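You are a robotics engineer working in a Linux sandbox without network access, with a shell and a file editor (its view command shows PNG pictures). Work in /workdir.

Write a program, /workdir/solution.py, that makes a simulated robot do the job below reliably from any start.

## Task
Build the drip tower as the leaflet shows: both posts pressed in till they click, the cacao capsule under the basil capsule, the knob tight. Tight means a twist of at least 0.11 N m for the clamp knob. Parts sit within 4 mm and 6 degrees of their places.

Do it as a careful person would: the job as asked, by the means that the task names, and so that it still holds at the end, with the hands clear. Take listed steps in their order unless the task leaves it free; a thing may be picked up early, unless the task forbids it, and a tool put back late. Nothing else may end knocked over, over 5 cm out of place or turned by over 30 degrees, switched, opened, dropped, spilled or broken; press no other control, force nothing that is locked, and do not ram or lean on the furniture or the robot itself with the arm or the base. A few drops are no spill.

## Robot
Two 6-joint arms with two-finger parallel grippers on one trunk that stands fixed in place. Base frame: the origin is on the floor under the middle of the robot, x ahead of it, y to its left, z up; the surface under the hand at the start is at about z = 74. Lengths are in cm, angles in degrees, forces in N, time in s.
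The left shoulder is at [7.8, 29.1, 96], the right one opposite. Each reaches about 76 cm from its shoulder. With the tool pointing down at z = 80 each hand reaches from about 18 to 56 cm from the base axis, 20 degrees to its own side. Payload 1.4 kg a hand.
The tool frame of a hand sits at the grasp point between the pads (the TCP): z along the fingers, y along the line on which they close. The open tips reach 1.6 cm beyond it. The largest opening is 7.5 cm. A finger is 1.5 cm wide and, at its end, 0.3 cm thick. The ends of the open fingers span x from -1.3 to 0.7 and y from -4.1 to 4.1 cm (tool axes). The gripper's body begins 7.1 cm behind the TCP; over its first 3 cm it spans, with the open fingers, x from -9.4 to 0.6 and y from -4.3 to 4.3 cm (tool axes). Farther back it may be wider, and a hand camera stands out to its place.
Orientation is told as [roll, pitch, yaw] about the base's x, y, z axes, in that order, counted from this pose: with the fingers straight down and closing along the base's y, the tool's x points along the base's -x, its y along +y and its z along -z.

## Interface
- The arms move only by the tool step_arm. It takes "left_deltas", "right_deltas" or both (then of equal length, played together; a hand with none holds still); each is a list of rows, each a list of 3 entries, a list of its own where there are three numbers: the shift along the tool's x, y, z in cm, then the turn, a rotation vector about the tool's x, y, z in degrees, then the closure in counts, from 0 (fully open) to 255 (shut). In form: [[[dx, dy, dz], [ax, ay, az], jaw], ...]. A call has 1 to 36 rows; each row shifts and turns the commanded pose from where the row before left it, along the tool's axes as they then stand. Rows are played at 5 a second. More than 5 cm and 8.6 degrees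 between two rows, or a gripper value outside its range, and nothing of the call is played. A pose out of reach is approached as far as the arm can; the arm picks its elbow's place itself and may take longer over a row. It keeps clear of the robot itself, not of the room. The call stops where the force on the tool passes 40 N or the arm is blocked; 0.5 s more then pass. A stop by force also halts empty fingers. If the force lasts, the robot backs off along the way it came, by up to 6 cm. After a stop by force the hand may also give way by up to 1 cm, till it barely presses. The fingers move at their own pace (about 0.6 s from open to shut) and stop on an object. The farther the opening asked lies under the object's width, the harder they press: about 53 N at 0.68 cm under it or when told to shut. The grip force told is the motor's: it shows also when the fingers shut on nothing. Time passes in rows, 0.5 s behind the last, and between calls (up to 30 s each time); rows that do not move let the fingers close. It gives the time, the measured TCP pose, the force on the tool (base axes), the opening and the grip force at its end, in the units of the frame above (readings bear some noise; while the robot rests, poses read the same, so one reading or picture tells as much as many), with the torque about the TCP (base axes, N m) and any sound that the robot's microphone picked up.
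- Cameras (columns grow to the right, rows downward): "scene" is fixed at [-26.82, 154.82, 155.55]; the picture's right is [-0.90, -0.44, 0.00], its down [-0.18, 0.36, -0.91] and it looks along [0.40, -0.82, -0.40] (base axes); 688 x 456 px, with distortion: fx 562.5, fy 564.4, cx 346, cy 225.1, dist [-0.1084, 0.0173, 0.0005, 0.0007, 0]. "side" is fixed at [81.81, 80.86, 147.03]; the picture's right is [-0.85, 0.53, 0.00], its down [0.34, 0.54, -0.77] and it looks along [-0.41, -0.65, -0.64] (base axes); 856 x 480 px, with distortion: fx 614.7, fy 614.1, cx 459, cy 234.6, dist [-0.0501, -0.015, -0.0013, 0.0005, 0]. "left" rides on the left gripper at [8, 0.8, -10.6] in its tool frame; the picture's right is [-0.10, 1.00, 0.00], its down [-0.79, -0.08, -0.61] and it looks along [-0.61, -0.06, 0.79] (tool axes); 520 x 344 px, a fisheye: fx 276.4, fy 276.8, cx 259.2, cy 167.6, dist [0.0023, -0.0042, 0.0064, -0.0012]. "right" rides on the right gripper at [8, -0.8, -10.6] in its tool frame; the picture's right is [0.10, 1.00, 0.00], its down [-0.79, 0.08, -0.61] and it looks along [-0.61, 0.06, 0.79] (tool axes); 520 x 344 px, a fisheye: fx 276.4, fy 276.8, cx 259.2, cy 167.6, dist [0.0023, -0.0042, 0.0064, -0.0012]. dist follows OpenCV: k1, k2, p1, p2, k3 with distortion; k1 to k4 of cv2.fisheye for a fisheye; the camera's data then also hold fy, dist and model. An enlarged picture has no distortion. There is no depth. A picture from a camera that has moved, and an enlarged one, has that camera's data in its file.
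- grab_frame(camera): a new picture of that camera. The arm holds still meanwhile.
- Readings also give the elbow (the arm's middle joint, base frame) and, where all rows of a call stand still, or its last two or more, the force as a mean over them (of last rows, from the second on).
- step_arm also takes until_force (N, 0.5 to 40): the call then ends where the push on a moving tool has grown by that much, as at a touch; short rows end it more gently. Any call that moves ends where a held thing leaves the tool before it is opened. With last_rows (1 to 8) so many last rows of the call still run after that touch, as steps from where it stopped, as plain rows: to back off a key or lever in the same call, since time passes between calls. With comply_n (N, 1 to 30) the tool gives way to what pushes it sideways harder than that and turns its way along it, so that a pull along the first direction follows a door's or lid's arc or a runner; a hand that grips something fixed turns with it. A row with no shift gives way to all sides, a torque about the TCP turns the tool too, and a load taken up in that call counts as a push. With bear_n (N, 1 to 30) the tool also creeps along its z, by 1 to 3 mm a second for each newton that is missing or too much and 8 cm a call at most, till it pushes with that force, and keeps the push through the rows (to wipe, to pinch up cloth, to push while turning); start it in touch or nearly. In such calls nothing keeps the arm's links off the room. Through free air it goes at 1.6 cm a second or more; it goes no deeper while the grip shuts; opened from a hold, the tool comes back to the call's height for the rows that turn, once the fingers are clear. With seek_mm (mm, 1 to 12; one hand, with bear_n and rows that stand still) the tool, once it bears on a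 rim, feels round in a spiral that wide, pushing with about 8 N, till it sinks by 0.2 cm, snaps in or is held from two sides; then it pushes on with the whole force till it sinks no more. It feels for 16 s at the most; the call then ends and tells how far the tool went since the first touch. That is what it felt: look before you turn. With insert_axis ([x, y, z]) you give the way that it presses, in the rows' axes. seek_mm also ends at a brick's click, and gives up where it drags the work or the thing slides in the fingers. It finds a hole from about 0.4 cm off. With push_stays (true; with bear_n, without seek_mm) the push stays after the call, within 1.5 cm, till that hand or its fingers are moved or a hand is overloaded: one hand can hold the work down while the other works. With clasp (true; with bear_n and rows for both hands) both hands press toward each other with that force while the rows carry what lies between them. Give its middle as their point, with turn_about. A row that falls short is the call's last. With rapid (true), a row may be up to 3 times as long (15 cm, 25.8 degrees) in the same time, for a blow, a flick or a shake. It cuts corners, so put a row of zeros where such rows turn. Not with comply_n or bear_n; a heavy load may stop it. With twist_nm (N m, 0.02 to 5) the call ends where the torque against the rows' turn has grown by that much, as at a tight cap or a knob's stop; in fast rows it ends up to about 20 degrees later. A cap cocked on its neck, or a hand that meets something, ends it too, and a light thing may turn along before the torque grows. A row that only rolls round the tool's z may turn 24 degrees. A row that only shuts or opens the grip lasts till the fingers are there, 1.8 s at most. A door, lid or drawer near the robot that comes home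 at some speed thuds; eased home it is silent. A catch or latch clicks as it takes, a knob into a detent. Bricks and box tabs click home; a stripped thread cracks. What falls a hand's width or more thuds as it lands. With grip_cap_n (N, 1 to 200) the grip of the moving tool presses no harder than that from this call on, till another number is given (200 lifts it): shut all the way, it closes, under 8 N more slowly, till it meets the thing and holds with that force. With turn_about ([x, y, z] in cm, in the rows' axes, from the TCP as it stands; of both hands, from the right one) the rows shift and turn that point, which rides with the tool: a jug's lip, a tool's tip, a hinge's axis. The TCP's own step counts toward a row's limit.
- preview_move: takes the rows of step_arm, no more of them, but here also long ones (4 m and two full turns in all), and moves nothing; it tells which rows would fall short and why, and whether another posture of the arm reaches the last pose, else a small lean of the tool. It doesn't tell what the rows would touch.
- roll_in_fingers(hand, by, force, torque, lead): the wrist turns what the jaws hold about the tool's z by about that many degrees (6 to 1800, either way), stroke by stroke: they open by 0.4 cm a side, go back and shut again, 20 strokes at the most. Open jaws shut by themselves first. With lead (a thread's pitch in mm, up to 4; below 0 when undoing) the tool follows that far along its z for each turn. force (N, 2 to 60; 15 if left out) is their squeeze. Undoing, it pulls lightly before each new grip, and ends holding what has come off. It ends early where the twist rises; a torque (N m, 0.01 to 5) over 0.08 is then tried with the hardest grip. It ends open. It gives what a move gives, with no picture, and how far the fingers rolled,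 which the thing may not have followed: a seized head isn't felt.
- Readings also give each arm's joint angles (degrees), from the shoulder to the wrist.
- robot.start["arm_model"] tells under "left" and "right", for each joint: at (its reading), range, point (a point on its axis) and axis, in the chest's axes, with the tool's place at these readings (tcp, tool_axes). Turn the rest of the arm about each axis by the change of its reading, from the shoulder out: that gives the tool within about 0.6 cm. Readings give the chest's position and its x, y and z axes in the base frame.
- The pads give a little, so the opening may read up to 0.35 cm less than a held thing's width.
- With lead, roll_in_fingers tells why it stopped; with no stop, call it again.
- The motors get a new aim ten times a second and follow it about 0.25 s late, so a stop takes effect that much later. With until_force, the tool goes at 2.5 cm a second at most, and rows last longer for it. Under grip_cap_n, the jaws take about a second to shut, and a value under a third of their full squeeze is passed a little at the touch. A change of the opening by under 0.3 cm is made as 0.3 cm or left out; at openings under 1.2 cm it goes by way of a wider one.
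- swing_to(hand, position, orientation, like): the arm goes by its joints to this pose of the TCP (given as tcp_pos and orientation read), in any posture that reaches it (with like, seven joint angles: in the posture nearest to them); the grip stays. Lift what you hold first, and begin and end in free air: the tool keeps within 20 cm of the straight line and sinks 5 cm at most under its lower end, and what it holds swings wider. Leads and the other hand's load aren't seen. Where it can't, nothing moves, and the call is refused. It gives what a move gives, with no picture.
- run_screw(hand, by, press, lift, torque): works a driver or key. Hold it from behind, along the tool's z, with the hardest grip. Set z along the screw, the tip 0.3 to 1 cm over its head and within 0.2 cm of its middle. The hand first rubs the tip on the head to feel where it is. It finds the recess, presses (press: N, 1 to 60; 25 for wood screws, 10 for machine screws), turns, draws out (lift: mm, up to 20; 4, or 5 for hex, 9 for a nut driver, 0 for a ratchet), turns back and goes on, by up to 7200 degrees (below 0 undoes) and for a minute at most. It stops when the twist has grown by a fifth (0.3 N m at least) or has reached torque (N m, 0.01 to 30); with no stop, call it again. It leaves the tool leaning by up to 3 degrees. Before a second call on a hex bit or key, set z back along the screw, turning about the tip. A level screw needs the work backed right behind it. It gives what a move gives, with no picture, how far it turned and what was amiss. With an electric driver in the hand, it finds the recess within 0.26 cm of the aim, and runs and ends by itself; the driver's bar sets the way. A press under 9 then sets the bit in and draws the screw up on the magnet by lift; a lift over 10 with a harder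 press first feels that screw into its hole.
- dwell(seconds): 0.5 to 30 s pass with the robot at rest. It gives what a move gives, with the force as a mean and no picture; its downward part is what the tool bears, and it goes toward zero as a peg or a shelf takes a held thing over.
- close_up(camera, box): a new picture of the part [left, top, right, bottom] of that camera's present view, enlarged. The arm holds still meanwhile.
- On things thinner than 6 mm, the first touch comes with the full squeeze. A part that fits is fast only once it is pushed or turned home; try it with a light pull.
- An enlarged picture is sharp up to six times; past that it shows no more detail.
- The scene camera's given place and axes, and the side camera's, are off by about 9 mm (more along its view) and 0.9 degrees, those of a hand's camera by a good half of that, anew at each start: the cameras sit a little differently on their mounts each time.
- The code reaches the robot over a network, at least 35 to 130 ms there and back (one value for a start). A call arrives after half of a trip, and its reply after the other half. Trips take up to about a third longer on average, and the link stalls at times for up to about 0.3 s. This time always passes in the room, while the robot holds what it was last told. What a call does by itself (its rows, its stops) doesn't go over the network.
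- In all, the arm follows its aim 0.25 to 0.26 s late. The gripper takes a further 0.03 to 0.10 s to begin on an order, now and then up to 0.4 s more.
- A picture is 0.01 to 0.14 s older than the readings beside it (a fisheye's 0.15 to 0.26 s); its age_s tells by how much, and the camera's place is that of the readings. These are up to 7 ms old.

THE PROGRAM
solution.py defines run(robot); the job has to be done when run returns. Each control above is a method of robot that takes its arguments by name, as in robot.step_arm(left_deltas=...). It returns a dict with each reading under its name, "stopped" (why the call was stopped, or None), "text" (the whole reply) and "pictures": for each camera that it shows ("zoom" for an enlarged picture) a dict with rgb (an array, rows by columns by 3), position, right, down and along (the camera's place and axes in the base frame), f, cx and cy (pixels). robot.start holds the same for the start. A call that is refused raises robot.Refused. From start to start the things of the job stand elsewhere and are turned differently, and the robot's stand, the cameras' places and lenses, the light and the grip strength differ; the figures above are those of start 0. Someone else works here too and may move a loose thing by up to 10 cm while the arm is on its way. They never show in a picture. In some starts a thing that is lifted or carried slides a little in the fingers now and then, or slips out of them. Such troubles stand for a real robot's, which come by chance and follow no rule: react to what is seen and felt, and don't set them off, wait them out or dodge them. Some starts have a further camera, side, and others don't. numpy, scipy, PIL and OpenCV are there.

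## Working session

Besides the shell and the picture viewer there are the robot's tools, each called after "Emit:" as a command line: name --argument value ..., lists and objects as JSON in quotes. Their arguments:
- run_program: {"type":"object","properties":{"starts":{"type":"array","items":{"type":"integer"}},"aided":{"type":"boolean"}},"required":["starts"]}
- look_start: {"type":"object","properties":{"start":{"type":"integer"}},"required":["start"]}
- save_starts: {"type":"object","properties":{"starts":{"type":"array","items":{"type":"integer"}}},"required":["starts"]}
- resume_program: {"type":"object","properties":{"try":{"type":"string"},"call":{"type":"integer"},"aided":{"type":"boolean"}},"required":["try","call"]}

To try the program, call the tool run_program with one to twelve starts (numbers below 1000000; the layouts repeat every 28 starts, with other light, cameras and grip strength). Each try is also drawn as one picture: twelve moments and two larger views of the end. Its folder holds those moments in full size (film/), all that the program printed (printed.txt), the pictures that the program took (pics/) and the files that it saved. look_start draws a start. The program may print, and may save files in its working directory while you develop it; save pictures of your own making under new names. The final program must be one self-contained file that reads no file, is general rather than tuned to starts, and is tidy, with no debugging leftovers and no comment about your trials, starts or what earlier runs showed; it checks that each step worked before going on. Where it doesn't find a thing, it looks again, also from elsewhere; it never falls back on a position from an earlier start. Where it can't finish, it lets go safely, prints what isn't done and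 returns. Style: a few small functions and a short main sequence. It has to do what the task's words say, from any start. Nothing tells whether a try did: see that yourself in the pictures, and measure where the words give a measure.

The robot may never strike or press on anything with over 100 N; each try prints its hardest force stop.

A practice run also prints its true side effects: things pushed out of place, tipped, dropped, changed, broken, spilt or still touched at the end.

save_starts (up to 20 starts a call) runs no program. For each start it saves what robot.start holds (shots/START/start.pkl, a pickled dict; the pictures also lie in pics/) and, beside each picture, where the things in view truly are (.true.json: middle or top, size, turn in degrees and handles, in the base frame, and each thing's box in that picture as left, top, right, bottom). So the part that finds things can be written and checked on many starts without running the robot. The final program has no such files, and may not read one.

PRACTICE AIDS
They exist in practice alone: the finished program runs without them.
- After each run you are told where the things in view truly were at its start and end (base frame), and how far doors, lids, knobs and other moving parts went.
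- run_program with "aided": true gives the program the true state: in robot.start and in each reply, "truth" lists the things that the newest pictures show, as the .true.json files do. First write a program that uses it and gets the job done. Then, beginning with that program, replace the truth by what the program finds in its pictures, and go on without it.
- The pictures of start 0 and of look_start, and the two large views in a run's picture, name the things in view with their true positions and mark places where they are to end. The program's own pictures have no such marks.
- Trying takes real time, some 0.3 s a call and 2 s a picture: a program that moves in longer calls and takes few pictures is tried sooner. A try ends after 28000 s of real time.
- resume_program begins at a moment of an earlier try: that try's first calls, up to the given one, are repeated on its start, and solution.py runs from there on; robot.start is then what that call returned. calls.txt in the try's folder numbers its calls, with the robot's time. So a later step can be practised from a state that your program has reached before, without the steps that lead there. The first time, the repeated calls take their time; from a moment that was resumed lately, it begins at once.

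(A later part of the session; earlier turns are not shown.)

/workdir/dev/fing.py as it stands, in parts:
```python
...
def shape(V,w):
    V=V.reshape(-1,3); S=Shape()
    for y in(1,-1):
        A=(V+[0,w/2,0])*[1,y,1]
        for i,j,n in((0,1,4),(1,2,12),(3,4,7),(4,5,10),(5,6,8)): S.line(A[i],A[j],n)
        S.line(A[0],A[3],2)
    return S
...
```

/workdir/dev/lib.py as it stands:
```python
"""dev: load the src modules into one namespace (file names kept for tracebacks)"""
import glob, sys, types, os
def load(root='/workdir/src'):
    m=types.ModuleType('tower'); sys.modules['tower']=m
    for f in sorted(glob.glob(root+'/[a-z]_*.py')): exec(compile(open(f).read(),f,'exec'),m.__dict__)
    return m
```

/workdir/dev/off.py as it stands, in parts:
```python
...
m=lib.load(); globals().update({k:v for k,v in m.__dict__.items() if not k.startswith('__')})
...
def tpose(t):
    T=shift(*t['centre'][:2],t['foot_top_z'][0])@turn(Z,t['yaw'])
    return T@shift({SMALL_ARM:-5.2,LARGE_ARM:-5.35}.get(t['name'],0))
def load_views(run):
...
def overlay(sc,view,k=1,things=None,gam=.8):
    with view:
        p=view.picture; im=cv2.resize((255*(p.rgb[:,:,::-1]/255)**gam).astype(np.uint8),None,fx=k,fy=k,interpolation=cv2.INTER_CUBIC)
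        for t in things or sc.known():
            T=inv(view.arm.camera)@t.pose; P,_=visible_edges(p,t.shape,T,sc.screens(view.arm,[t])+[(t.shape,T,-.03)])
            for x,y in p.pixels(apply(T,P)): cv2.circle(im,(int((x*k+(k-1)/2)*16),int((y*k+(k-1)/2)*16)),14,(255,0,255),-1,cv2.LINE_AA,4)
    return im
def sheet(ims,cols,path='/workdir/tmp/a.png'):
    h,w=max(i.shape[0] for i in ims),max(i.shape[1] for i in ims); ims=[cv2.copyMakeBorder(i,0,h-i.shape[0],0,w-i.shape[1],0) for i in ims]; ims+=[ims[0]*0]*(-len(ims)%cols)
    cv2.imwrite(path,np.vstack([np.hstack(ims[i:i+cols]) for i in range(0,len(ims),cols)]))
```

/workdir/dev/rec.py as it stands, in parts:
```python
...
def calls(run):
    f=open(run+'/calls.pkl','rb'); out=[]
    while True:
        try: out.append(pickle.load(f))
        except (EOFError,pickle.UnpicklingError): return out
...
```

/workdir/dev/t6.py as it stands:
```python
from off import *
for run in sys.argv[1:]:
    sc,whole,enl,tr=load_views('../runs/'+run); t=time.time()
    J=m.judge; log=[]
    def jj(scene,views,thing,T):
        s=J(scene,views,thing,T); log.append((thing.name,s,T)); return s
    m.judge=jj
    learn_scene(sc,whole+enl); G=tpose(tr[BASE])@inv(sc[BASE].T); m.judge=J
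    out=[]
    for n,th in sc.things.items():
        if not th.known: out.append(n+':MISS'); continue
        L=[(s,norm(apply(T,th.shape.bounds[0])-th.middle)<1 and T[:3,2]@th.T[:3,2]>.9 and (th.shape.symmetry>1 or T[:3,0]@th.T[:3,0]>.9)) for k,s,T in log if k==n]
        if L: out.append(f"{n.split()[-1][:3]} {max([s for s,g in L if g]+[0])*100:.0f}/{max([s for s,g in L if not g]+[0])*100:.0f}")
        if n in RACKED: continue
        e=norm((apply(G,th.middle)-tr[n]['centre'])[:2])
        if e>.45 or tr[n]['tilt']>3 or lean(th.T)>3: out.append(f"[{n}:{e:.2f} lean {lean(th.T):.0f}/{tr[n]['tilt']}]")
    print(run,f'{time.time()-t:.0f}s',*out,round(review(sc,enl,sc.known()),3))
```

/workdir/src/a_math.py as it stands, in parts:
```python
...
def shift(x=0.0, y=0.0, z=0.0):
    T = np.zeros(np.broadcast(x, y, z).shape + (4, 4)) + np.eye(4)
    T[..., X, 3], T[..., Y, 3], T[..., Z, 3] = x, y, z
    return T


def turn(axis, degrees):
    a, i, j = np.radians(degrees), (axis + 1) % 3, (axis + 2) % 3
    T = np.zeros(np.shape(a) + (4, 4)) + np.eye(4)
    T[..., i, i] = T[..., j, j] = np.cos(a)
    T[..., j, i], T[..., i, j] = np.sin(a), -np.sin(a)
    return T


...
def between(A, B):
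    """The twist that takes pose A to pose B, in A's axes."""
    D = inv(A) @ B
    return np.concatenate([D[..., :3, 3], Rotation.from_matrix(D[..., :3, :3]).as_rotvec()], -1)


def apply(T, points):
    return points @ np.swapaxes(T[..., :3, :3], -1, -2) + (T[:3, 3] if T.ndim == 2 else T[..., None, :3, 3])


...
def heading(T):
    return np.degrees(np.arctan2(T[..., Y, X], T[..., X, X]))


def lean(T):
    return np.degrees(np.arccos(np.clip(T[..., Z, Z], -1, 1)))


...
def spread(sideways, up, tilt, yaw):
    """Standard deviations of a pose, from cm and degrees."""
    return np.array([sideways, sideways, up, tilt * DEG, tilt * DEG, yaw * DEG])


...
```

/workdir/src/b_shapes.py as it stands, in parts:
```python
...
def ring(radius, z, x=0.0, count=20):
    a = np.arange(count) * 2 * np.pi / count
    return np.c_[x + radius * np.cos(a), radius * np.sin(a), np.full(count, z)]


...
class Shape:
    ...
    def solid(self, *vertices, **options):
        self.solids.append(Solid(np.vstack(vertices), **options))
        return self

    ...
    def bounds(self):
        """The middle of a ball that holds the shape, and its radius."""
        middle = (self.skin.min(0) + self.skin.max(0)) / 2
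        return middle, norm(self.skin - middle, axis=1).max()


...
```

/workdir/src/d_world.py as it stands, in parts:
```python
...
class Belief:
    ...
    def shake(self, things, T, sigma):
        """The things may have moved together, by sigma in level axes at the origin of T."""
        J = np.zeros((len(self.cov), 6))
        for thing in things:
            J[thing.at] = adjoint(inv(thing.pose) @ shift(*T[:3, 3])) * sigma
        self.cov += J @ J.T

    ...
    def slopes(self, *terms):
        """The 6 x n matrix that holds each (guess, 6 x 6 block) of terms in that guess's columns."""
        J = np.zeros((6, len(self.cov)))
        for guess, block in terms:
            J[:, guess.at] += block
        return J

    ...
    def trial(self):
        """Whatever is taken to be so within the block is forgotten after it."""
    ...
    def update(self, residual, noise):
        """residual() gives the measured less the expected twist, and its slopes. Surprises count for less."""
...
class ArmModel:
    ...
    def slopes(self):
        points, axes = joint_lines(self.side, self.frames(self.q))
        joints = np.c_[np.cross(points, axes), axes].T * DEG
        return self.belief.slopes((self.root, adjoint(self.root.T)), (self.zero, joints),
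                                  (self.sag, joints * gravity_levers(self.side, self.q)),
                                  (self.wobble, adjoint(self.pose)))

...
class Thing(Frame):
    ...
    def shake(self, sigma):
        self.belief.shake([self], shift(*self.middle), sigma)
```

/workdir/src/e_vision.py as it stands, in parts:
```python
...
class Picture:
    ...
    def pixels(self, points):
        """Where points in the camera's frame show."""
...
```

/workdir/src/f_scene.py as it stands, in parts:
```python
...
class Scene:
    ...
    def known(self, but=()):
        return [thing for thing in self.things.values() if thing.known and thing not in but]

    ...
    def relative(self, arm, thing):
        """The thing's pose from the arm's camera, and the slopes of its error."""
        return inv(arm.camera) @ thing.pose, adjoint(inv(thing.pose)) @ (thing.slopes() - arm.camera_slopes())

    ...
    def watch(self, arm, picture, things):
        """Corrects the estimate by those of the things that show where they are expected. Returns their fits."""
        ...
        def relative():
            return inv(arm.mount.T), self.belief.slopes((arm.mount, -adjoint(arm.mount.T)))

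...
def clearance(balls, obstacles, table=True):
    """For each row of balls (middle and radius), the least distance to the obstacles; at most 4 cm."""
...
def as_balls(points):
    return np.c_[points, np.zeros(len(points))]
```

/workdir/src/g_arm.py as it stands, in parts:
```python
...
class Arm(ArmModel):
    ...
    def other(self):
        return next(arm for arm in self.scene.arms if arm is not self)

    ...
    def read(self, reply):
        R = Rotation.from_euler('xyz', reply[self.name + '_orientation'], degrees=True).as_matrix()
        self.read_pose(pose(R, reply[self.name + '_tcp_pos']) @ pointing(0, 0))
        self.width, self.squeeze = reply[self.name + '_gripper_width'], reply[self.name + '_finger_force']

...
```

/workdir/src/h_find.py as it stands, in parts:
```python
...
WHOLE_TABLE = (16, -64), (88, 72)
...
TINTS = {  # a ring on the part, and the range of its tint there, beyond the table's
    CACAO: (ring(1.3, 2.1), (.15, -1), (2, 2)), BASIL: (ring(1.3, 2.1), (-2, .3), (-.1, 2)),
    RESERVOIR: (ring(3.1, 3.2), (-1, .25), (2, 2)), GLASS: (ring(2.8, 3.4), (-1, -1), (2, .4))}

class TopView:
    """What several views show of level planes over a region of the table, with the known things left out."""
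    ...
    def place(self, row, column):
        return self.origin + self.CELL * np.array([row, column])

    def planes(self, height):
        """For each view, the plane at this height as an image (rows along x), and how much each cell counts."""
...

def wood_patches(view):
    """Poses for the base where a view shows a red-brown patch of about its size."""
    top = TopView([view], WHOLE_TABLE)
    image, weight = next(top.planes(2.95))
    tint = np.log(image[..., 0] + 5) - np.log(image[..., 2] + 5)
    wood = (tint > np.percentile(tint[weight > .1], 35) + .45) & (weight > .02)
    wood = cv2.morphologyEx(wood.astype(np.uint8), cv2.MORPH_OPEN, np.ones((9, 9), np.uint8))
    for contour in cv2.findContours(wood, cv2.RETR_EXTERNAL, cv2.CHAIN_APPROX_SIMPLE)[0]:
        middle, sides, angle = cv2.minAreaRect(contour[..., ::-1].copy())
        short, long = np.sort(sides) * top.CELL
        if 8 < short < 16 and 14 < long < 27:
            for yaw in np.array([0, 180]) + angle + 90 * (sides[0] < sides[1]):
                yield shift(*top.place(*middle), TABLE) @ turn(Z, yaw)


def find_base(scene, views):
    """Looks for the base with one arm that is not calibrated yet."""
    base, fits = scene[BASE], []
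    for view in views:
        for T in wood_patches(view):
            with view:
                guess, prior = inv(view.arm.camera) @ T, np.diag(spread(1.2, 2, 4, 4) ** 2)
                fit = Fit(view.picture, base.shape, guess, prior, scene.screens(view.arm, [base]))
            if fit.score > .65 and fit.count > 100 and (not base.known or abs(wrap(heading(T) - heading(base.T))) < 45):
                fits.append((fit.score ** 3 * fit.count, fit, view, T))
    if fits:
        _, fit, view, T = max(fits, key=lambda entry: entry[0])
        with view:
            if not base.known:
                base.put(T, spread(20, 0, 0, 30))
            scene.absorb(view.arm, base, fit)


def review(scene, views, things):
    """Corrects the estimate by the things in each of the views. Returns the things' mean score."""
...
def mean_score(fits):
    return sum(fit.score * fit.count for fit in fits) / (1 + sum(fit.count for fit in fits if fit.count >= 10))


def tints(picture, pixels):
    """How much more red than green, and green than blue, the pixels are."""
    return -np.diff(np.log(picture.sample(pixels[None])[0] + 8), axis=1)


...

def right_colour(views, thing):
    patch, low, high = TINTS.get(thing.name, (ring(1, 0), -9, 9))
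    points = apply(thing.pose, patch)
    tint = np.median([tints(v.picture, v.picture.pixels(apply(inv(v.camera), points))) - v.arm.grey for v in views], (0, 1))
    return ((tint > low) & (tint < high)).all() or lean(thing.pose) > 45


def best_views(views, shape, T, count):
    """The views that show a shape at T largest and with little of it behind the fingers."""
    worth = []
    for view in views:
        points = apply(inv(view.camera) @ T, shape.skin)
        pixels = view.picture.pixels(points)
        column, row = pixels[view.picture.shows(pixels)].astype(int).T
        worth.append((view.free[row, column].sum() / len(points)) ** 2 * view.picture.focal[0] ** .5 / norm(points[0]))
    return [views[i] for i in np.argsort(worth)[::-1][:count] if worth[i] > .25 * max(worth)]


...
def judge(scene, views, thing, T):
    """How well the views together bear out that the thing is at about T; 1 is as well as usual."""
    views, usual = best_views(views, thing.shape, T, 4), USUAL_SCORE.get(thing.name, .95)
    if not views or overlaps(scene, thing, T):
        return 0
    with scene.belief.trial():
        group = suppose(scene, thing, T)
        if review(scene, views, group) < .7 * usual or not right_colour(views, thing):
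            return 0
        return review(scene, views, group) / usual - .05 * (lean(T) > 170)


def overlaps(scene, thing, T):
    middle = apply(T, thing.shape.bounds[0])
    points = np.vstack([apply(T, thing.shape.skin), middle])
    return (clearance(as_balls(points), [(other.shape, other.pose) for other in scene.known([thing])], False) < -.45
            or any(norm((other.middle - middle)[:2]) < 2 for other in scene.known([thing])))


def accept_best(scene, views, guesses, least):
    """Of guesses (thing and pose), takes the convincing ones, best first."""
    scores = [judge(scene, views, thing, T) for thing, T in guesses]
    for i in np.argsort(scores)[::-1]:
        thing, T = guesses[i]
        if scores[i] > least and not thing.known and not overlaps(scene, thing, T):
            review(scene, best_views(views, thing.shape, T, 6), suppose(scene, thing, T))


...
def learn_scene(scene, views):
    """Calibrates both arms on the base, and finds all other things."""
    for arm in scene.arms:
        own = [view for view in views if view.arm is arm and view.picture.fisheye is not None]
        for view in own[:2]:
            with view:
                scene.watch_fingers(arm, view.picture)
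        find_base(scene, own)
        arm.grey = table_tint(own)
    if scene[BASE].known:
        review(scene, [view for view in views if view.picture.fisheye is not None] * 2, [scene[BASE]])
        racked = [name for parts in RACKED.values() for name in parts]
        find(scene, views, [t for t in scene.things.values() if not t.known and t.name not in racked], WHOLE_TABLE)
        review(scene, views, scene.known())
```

View /workdir/tmp/a.png

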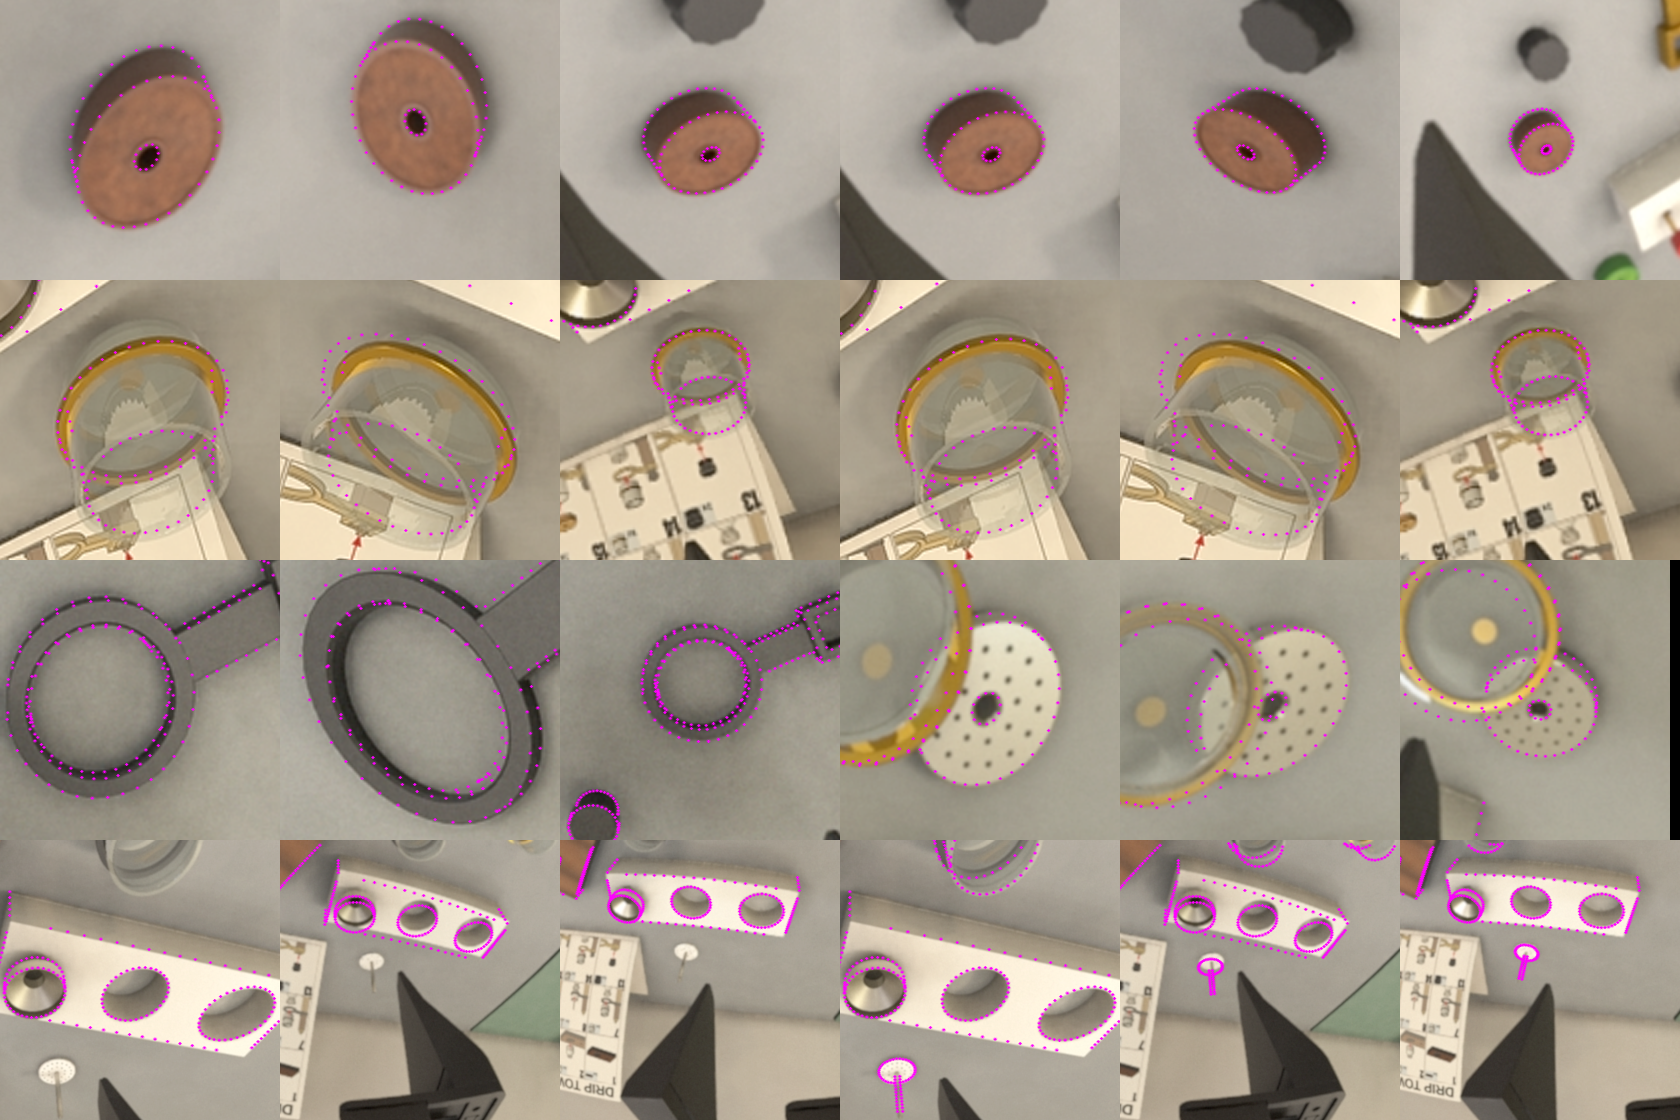

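```bash
cd /workdir/src; python3 - <<'E'
s=open('h_find.py').read()
a=s.index('def right_colour'); b=s.index('def best_views')
s=s[:a]+'''def right_colour(views, thing):
    patch, low, high = TINTS.get(thing.name, (ring(1, 0), -9, 9))
    points = apply(thing.pose, patch)
    tint = np.array([tints(v.picture, v.picture.pixels(apply(inv(v.camera), points))) - v.arm.grey for v in views])
    return ((tint > low) & (tint < high)).all(2).mean() > .2 or lean(thing.pose) > 45


'''+s[b:]
s=s.replace(''', GLASS: (ring(2.8, 3.4), (-1, -1), (2, .4))}''','}').replace("(-1, .25), (2, 2)","(-1, .3), (2, 2)")
a=s.index('def overlaps'); b=s.index('def accept_best')
s=s[:a]+'''def overlaps(scene, thing, T):
    others, middle = scene.known([thing]), apply(T, thing.shape.bounds[0])
    if any(norm((apply(other.pose, solid.middle) - middle)[:2]) < 2 for other in others for solid in other.shape.solids):
        return True
    return clearance(as_balls(apply(T, thing.shape.skin)), [(other.shape, other.pose) for other in others], False) < -.45


'''+s[b:]
s=s.replace("- .05 * (lean(T) > 170)","- .1 * (lean(T) > 170)")
open('h_find.py','w').write(s)
E
cd ../dev; cat > t7.py <<'E'
from off import *
run=sys.argv[1]
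sc,whole,enl,tr=load_views('../runs/'+run); cov0=sc.belief.cov.copy()
learn_scene(sc,whole+enl)
def stats(tag):
    out=[]
    for v in whole+enl:
        with sc.belief.trial(), v:
            w0=v.arm.wobble.T; f=sc.watch(v.arm,v.picture,sc.known()); out.append((mean_score(f.values()),*between(w0,v.arm.wobble.T)))
    out=np.array(out); out[:,4:]/=DEG; print(run,tag,'score',out[:,0].mean().round(3),np.sort(out[:,0])[:5],'wobble',out[:,1:].std(0),np.abs(out[:,1:]).max(0))
    print([ (a.zero.value,a.sag.value) for a in sc.arms])
stats('plain')
sc.belief.cov=cov0*.1
for t in sc.known(): t.shake(spread(.3,.03,.3,2)*(t.name!=BASE))
review(sc,whole+enl,sc.known()); stats('reset')
E
python3 t7.py 012_start0 & python3 t7.py 011_start19; wait; grep -h "age_s" ../runs/012_start0/pics/0[1-3]*.json | head -3 | cut -c1-400
```

```text
011_start19 plain score 0.79 [0. 0. 0. 0. 0.] wobble [0.04 0.03 0.02 0.04 0.05 0.12] [0.15 0.08 0.05 0.07 0.17 0.32]
[(array([-0.32,  0.19, -0.17,  2.7 , -2.59,  1.95]), array([ 0.  ,  0.24, -0.15,  0.85,  2.14,  0.  ])), (array([ 0.69,  0.26, -0.93, -2.26,  3.39,  0.14]), array([ 0.  ,  0.42, -0.13,  0.38,  1.64,  0.  ]))]
011_start19 reset score 0.78 [0. 0. 0. 0. 0.] wobble [0.03 0.03 0.02 0.03 0.04 0.12] [0.14 0.09 0.05 0.07 0.15 0.31]
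[(array([-0.31, -0.04, -0.12,  2.81, -2.52,  1.95]), array([ 0.  ,  0.25, -0.14,  0.91,  2.17,  0.  ])), (array([ 0.65,  0.22, -0.82, -2.31,  3.38,  0.09]), array([ 0.  ,  0.42, -0.13,  0.38,  1.66,  0.  ]))]
012_start0 plain score 0.847 [0.   0.   0.45 0.74 0.8 ] wobble [0.03 0.03 0.02 0.04 0.03 0.09] [0.1  0.09 0.07 0.15 0.1  0.23]
[(array([ 0.55, -0.44, -0.84, -2.99, -0.33,  4.85]), array([ 0.  ,  0.4 , -0.08,  0.55,  1.34,  0.  ])), (array([-0.2 , -0.23, -0.01, -1.78,  0.48,  1.18]), array([0.  , 0.41, 0.01, 0.76, 1.5 , 0.  ]))]
012_start0 reset score 0.85 [0.   0.   0.52 0.75 0.81] wobble [0.03 0.03 0.02 0.04 0.03 0.09] [0.1  0.08 0.06 0.14 0.1  0.24]
[(array([ 0.53, -0.54, -0.89, -2.85, -0.36,  4.8 ]), array([ 0.  ,  0.41, -0.08,  0.55,  1.35,  0.  ])), (array([-0.23, -0.22,  0.15, -1.96,  0.44,  1.16]), array([0.  , 0.42, 0.01, 0.76, 1.51, 0.  ]))]
{"position": [27.14, 31.8, 107.58], "right": [0.5796, 0.8149, -0.0035], "down": [0.6812, -0.4822, 0.5509], "along": [0.4473, -0.3216, -0.8346], "f": 407.3, "cx": 15.3, "cy": 390.6, "age_s": 0.201}
{"position": [20.01, 14.35, 107.75], "right": [0.5851, 0.8109, 0.0039], "down": [0.6381, -0.4634, 0.6149], "along": [0.5004, -0.3572, -0.7887], "f": 276.4, "cx": 259.2, "cy": 167.6, "fy": 276.8, "dist": [0.0023, -0.0042, 0.0064, -0.0012], "model": "fisheye", "age_s": 0.215}
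{"position": [20.01, 14.35, 107.75], "right": [0.5851, 0.8109, 0.0039], "down": [0.6381, -0.4634, 0.6149], "along": [0.5004, -0.3572, -0.7887], "f": 410.1, "cx": 501.5, "cy": 390.9, "age_s": 0.197}
```

```bash
cd /workdir/dev; cat > t8.py <<'E'
from off import *
for run in sys.argv[1:]:
    last={}
    for i,(k,a,r) in enumerate(rec.calls('../runs/'+run)):
        for t in r.get('truth') or []:
            c=np.array(t['centre']); o=last.get(t['name'])
            if o is not None and norm(c-o['centre'])>.15: print(run,i,r.get('t'),t['name'],o['centre'],o['yaw'],'->',c,t['yaw'],t['tilt'])
            last[t['name']]=t
E
python3 t8.py 011_start0 011_start5 011_start13 011_start19 012_start0 012_start14; cat > t7.py <<'E'
from off import *
run=sys.argv[1]
sc,whole,enl,tr=load_views('../runs/'+run)
learn_scene(sc,whole+enl); r=sc[FUNNEL_RACK]; print(r.T[:3,3],heading(r.T),tr[FUNNEL]['centre'],sc[FUNNEL].middle)
ims=[]
for v in best_views(whole+enl,r.shape,r.T,6):
    with v:
        f=sc.watch(v.arm,v.picture,sc.known()); print({t.name[:8]:round(float(x.score),2) for t,x in f.items() if x.count>10}); ims.append(overlay(sc,v))
sheet(ims,3)
E
python3 t7.py 012_start0
```

```text
[61.09 26.52 73.96] -89.57303039525925 [59.8, 27.5, 79.1] [61.07 26.52 79.13]
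{'drip fun': 0.88, 'infusion': 0.78, 'rum rese': 0.63, 'stem fil': 0.96, 'funnel r': 0.94}
{'tower ba': 0.16, 'small fl': 0.26, 'drip fun': 0.46, 'infusion': 0.38, 'rum rese': 0.1, 'stem fil': 0.36, 'long pos': 0.53, 'short po': 0.66, 'funnel r': 0.26, 'post rac': 0.22}
{'tower ba': 0.95, 'drip fun': 0.86, 'infusion': 0.83, 'stem fil': 0.92, 'funnel r': 0.97}
{'tower ba': 0.88, 'drip fun': 0.87, 'infusion': 0.81, 'rum rese': 0.7, 'stem fil': 0.98, 'valve ne': 0.81, 'long pos': 0.8, 'short po': 0.79, 'small ri': 0.74, 'large ri': 0.82, 'funnel r': 0.98, 'post rac': 0.87}
{'tower ba': 0.91, 'drip fun': 0.88, 'infusion': 0.87, 'stem fil': 0.94, 'cacao ca': 0.95, 'basil ca': 0.99, 'clamp kn': 0.88, 'long pos': 0.76, 'small ri': 0.94, 'large ri': 0.89, 'funnel r': 0.94, 'post rac': 0.88}
{'tower ba': 0.97, 'small fl': 0.77, 'drip fun': 0.91, 'infusion': 0.67, 'rum rese': 0.73, 'cacao ca': 0.96, 'drip spr': 0.91, 'long pos': 0.88, 'small ri': 0.92, 'large ri': 0.96, 'funnel r': 0.98, 'post rac': 0.94}
```

View /workdir/tmp/a.png

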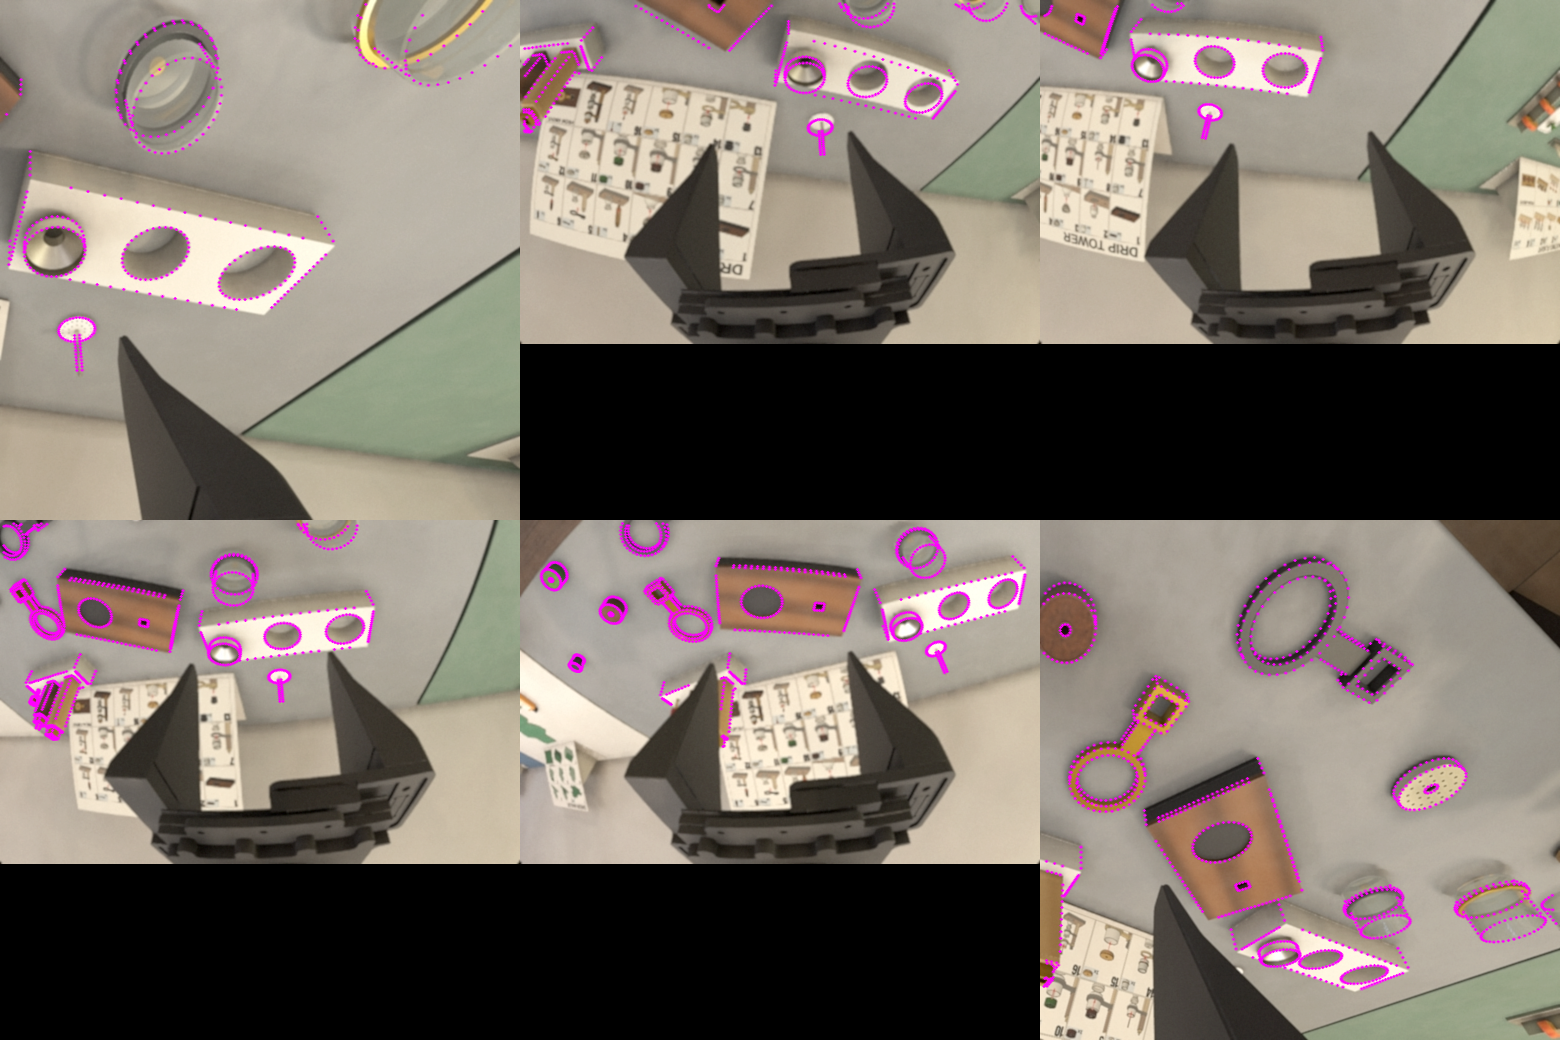

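```bash
cd /workdir/dev; cat > t8.py <<'E'
from off import *
for run in sys.argv[1:]:
    sc,whole,enl,tr=load_views('../runs/'+run)
    print(run,np.array([np.abs(w.q-enl[2*i].q).max() for i,w in enumerate(whole)]),np.array([np.abs(enl[2*i+1].q-enl[2*i].q).max() for i,w in enumerate(whole)]).max())
    L=rec.calls('../runs/'+run); print([ (len(a.get('left_deltas',a.get('right_deltas'))),round(r['t'],1)) for k,a,r in L[1:40] if k=='step_arm'])
    print([len(r.get('truth') or []) for k,a,r in L[:12]], [(i,t['centre']) for i,(k,a,r) in enumerate(L) for t in r.get('truth') or [] if t['name']==CACAO][::3])
E
python3 t8.py 012_start0 011_start13
```

```text
012_start0 [0.05 0.   0.   0.   0.03 0.   0.11 0.03 0.03 0.   0.02 0.   0.03 0.06 0.03 0.04 0.04 0.  ] 0.07316398793713752
[(8, 2.3), (12, 5.4), (14, 9.3), (9, 12.3), (6, 14.7), (8, 17.4), (7, 19.9), (8, 22.7), (7, 25.3), (6, 27.7), (8, 30.6), (5, 32.2)]
[16, 16, 16, 16, 16, 16, 16, 16, 16, 16, 16, 16] [(0, [39.9, -16.1, 75.1]), (3, [39.9, -16.1, 75.1]), (6, [39.9, -16.1, 75.1]), (9, [39.9, -16.1, 75.1]), (12, [39.9, -16.1, 75.1]), (15, [39.9, -16.1, 75.1]), (18, [39.9, -16.1, 75.1]), (21, [39.9, -16.1, 75.1]), (24, [39.9, -16.1, 75.1]), (27, [39.9, -16.1, 75.1]), (30, [39.9, -16.1, 75.1]), (33, [39.9, -16.1, 75.1]), (36, [39.9, -16.1, 75.1]), (39, [39.9, -16.1, 75.1]), (42, [39.9, -16.1, 75.1]), (45, [39.9, -16.1, 75.1]), (48, [39.9, -16.1, 75.1]), (51, [39.9, -16.1, 75.1]), (54, [39.9, -16.1, 75.1]), (57, [39.9, -16.1, 75.1]), (60, [39.9, -16.1, 75.1]), (63, [39.9, -16.1, 75.1]), (66, [39.9, -16.1, 75.1]), (69, [39.9, -16.1, 75.1]), (72, [39.9, -16.1, 75.1]), (75, [39.9, -16.1, 75.1]), (78, [39.9, -16.1, 75.1]), (81, [39.9, -16.1, 75.1]), (84, [39.9, -16.1, 75.1]), (87, [39.9, -16.1, 75.1]), (90, [39.9, -16.1, 75.1]),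 (93, [39.9, -16.1, 75.1]), (96, [39.9, -16.1, 75.1]), (99, [39.9, -16.1, 75.1]), (102, [39.9, -16.1, 75.1]), (105, [39.9, -16.1, 75.1]), (108, [39.9, -16.1, 75.1]), (111, [39.9, -16.1, 75.1]), (114, [39.9, -16.1, 75.1]), (117, [39.9, -16.1, 75.1]), (120, [39.9, -16.1, 75.1]), (123, [39.9, -16.1, 75.1]), (126, [39.9, -16.1, 75.1]), (129, [39.9, -16.1, 75.1]), (132, [39.9, -16.1, 75.1]), (135, [39.9, -16.1, 75.1]), (138, [39.9, -16.1, 75.1]), (141, [39.9, -16.1, 75.1]), (144, [39.9, -16.1, 75.1]), (147, [39.9, -16.1, 75.1]), (150, [39.9, -16.1, 75.1]), (153, [39.9, -16.1, 75.1]), (156, [39.9, -16.1, 75.1]), (159, [39.9, -16.1, 75.1]), (162, [39.9, -16.1, 75.1]), (165, [39.9, -16.1, 75.1])]
011_start13 [0.   0.   0.03 0.   0.04 0.   0.01 0.03 0.06 0.02 0.   0.02 0.04 0.   0.04 0.  ] 0.06220190950832105
[(8, 2.3), (19, 6.7), (13, 10.0), (8, 12.4), (12, 15.6), (10, 18.6), (9, 21.2), (13, 24.6), (9, 27.2), (7, 29.4), (6, 31.1), (13, 34.5)]
[16, 16, 16, 16, 16, 16, 16, 16, 16, 16, 16, 16] [(0, [49.4, -44.5, 75.1]), (3, [49.4, -44.5, 75.1]), (6, [49.4, -44.5, 75.1]), (9, [49.4, -44.5, 75.1]), (12, [49.4, -44.5, 75.1]), (15, [49.4, -44.5, 75.1]), (18, [49.4, -44.5, 75.1]), (21, [49.4, -44.5, 75.1]), (24, [49.4, -44.5, 75.1]), (27, [49.4, -44.5, 75.1]), (30, [49.4, -44.5, 75.1]), (33, [49.4, -44.5, 75.1]), (36, [49.4, -44.5, 75.1]), (39, [49.4, -44.5, 75.1]), (42, [49.4, -44.5, 75.1]), (45, [49.4, -44.5, 75.1]), (48, [49.4, -44.5, 75.1]), (51, [49.4, -44.5, 75.1]), (54, [49.4, -44.5, 75.1]), (57, [49.4, -44.5, 75.1]), (60, [49.4, -44.5, 75.1]), (63, [49.4, -44.5, 75.1]), (66, [49.4, -44.5, 75.1]), (69, [49.4, -44.5, 75.1]), (72, [49.4, -44.5, 75.1]), (75, [49.4, -44.5, 75.1]), (78, [49.4, -44.5, 75.1]), (81, [49.4, -44.5, 75.1]), (84, [49.4, -44.5, 75.1]), (87, [49.4, -44.5, 75.1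]), (90, [49.4, -44.5, 75.1]), (93, [49.4, -44.5, 75.1]), (96, [49.4, -44.5, 75.1]), (99, [49.4, -44.5, 75.1]), (102, [49.4, -44.5, 75.1]), (105, [49.4, -44.5, 75.1]), (108, [49.4, -44.5, 75.1]), (111, [49.4, -44.5, 75.1]), (114, [49.4, -44.5, 75.1]), (117, [49.4, -44.5, 75.1]), (120, [49.4, -44.5, 75.1]), (123, [49.4, -44.5, 75.1]), (126, [49.4, -44.5, 75.1]), (129, [49.4, -44.5, 75.1]), (132, [49.4, -44.5, 75.1]), (135, [49.4, -44.5, 75.1]), (138, [49.4, -44.5, 75.1]), (141, [49.4, -44.5, 75.1]), (144, [49.4, -44.5, 75.1]), (147, [49.4, -44.5, 75.1]), (150, [49.4, -44.5, 75.1]), (153, [49.4, -44.5, 75.1]), (156, [49.4, -44.5, 75.1]), (159, [49.4, -44.5, 75.1]), (162, [49.4, -44.5, 75.1])]
```

```bash
cd /workdir/dev; cat > t7.py <<'E'
from off import *
for run in sys.argv[1:]:
    sc,whole,enl,tr=load_views('../runs/'+run)
    m.find=lambda *a:None
    FB=m.find_base
    def fb(scene,views):
        A=scene.absorb; n=[]
        scene.absorb=lambda *a:(n.append(a[2].score),A(*a)); FB(scene,views); del scene.absorb; print('find_base',views[0].arm.name,np.round(n,2),[len(list(wood_patches(v))) for v in views])
    m.find_base=fb
    learn_scene(sc,whole+enl); m.find_base=FB; G=tpose(tr[BASE])@inv(sc[BASE].T)
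    print(run,[f'{v.arm.name[0]}{review(sc,[v],[sc[BASE]]):.2f}' for v in whole])
    if run=='011_start13':
        th=sc[CACAO]; T=inv(G)@tpose(tr[CACAO]); print(T[:3,3]); th.put(T,spread(.3,0,0,0))
        for i,v in enumerate(enl):
            with v:
                f=sc.fit(v.arm,v.picture,th); Tr,J=sc.relative(v.arm,th)
                if f.count>10: print(i,round(f.score,2),between(Tr,f.T)[:3],np.sqrt(np.diag(J@sc.belief.cov@J.T))[:3])
E
python3 t7.py 011_start13 011_start19
```

```text
find_base left [0.88] [0, 0, 2, 2, 0, 0, 0, 0]
find_base right [] [0, 2, 0, 0, 0, 0, 0, 0]
011_start13 ['l0.60', 'l0.86', 'l0.91', 'l0.88', 'l0.99', 'l0.98', 'l0.00', 'l0.00', 'r0.00', 'r0.85', 'r0.86', 'r0.89', 'r0.95', 'r0.87', 'r0.00', 'r0.00']
[ 49.56 -45.08  74.  ]
4 0.97 [-0.05  0.02 -0.06] [0.86 1.22 0.14]
8 0.98 [-0.09 -0.19 -0.04] [0.86 1.22 0.13]
10 0.99 [-0.14  0.03 -0.02] [0.86 1.22 0.14]
17 0.98 [-0.59  0.19  0.12] [0.86 1.22 0.15]
18 0.98 [-0.39  0.28  0.01] [0.86 1.22 0.14]
20 0.98 [-0.44  0.28  0.12] [0.86 1.22 0.14]
28 0.9 [-0.35  0.06  0.03] [0.86 1.22 0.14]
31 0.95 [-0.36  0.03  0.2 ] [0.86 1.21 0.14]
find_base left [0.84] [0, 2, 0, 0, 0, 0, 0, 0]
find_base right [0.93] [0, 2, 0, 2, 0, 0, 2, 0]
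011_start19 ['l0.00', 'l0.84', 'l0.86', 'l0.87', 'l0.98', 'l0.90', 'l0.00', 'l0.00', 'r0.00', 'r0.83', 'r0.87', 'r0.92', 'r0.00', 'r0.96', 'r0.00', 'r0.00']
```

```bash
cd /workdir/src; python3 - <<'E'
s=open('h_find.py').read()
a=s.index('def wood_patches'); b=s.index('def find_base')
s=s[:a]+'''def wood_patches(view):
    """Poses for the base where a view shows a red-brown patch of about its size."""
    top = TopView([view], WHOLE_TABLE)
    image, weight = next(top.planes(2.95))
    tint = np.log(image[..., 0] + 5) - np.log(image[..., 2] + 5)
    for level in np.percentile(tint[weight > .1], 35) + [.2, .35, .5]:
        wood = cv2.morphologyEx(((tint > level) & (weight > .02)).astype(np.uint8), cv2.MORPH_OPEN, np.ones((13, 13)))
        for contour in cv2.findContours(wood, cv2.RETR_EXTERNAL, cv2.CHAIN_APPROX_SIMPLE)[0]:
            middle, sides, angle = cv2.minAreaRect(contour[..., ::-1].copy())
            short, long = np.sort(sides) * top.CELL
            if 8 < short < 16 and 14 < long < 27:
                for yaw in np.array([0, 180]) + angle + 90 * (sides[0] < sides[1]):
                    yield shift(*top.place(*middle), TABLE) @ turn(Z, yaw)


'''+s[b:]
s=s.replace('''        racked = [name''','''        scene.belief.update(lambda: (np.zeros(6), scene[BASE].slopes()), 1e-6 * np.eye(6))
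        racked = [name''')
s=s.replace('''    """Calibrates both arms on the base, and finds all other things."""''','''    """Calibrates both arms on the base, ties the frame of the room to it, and finds all other things."""''')
open('h_find.py','w').write(s)
E
cd ../dev; python3 t7.py 011_start13 011_start19 011_start5 012_start14| grep find_base; (python3 t6.py 011_start5 011_start13 011_start0 &  python3 t6.py  011_start19 012_start14 012_start0; wait)
```

```text
find_base left [0.88] [0, 0, 4, 6, 2, 0, 0, 0]
find_base right [0.96] [2, 6, 0, 0, 6, 4, 0, 0]
find_base left [0.84] [0, 4, 4, 2, 0, 4, 0, 0]
find_base right [0.93] [0, 8, 6, 6, 0, 0, 0, 0]
find_base left [0.89] [0, 0, 6, 6, 4, 4, 0, 0]
find_base right [0.89] [2, 4, 0, 6, 4, 4, 0, 0]
find_base left [0.89] [0, 0, 6, 4, 4, 4, 4, 4, 0]
find_base right [0.86] [0, 0, 2, 0, 2, 4, 2, 4, 6]
011_start5 57s fla 111/76 gla 100/83 res 107/85 [rum reservoir:0.06 lean 30/27] fil 105/0 cap 104/0 cap 105/0 spr 104/79 lid 93/78 kno 106/0 arm 102/81 arm 99/79 rac 101/0 rac 99/0 0.929
011_start13 53s fla 106/0 gla 95/0 res 84/0 [rum reservoir:0.14 lean 96/96] fil 104/0 cap 100/0 cap 103/0 spr 97/0 lid 106/77 kno 106/0 arm 95/0 arm 95/0 rac 99/0 rac 97/0 0.885
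011_start0 36s fla 99/0 gla 93/76 res 90/0 fil 102/75 cap 103/0 cap 98/0 spr 96/77 lid 99/74 kno 107/0 arm 99/0 arm 98/71 rac 98/0 rac 92/0 0.895
011_start19 32s fla 106/0 gla 97/81 res 102/0 fil 106/0 cap 102/0 cap 103/0 spr 92/0 lid 107/80 kno 102/0 arm 97/75 arm 100/72 rac 99/0 rac 97/0 0.889
012_start14 68s fla 92/0 gla 93/0 res 102/0 [rum reservoir:0.24 lean 24/27] fil 104/0 cap 103/0 cap 102/0 spr 87/78 lid 99/0 kno 99/0 arm 100/0 arm 93/71 rac 99/0 rac 98/0 0.897
012_start0 57s fla 100/0 gla 98/74 res 97/0 fil 101/0 cap 103/0 cap 98/0 spr 98/0 lid 103/76 kno 104/0 arm 97/70 arm 99/0 rac 83/79 rac 95/0 0.894
```

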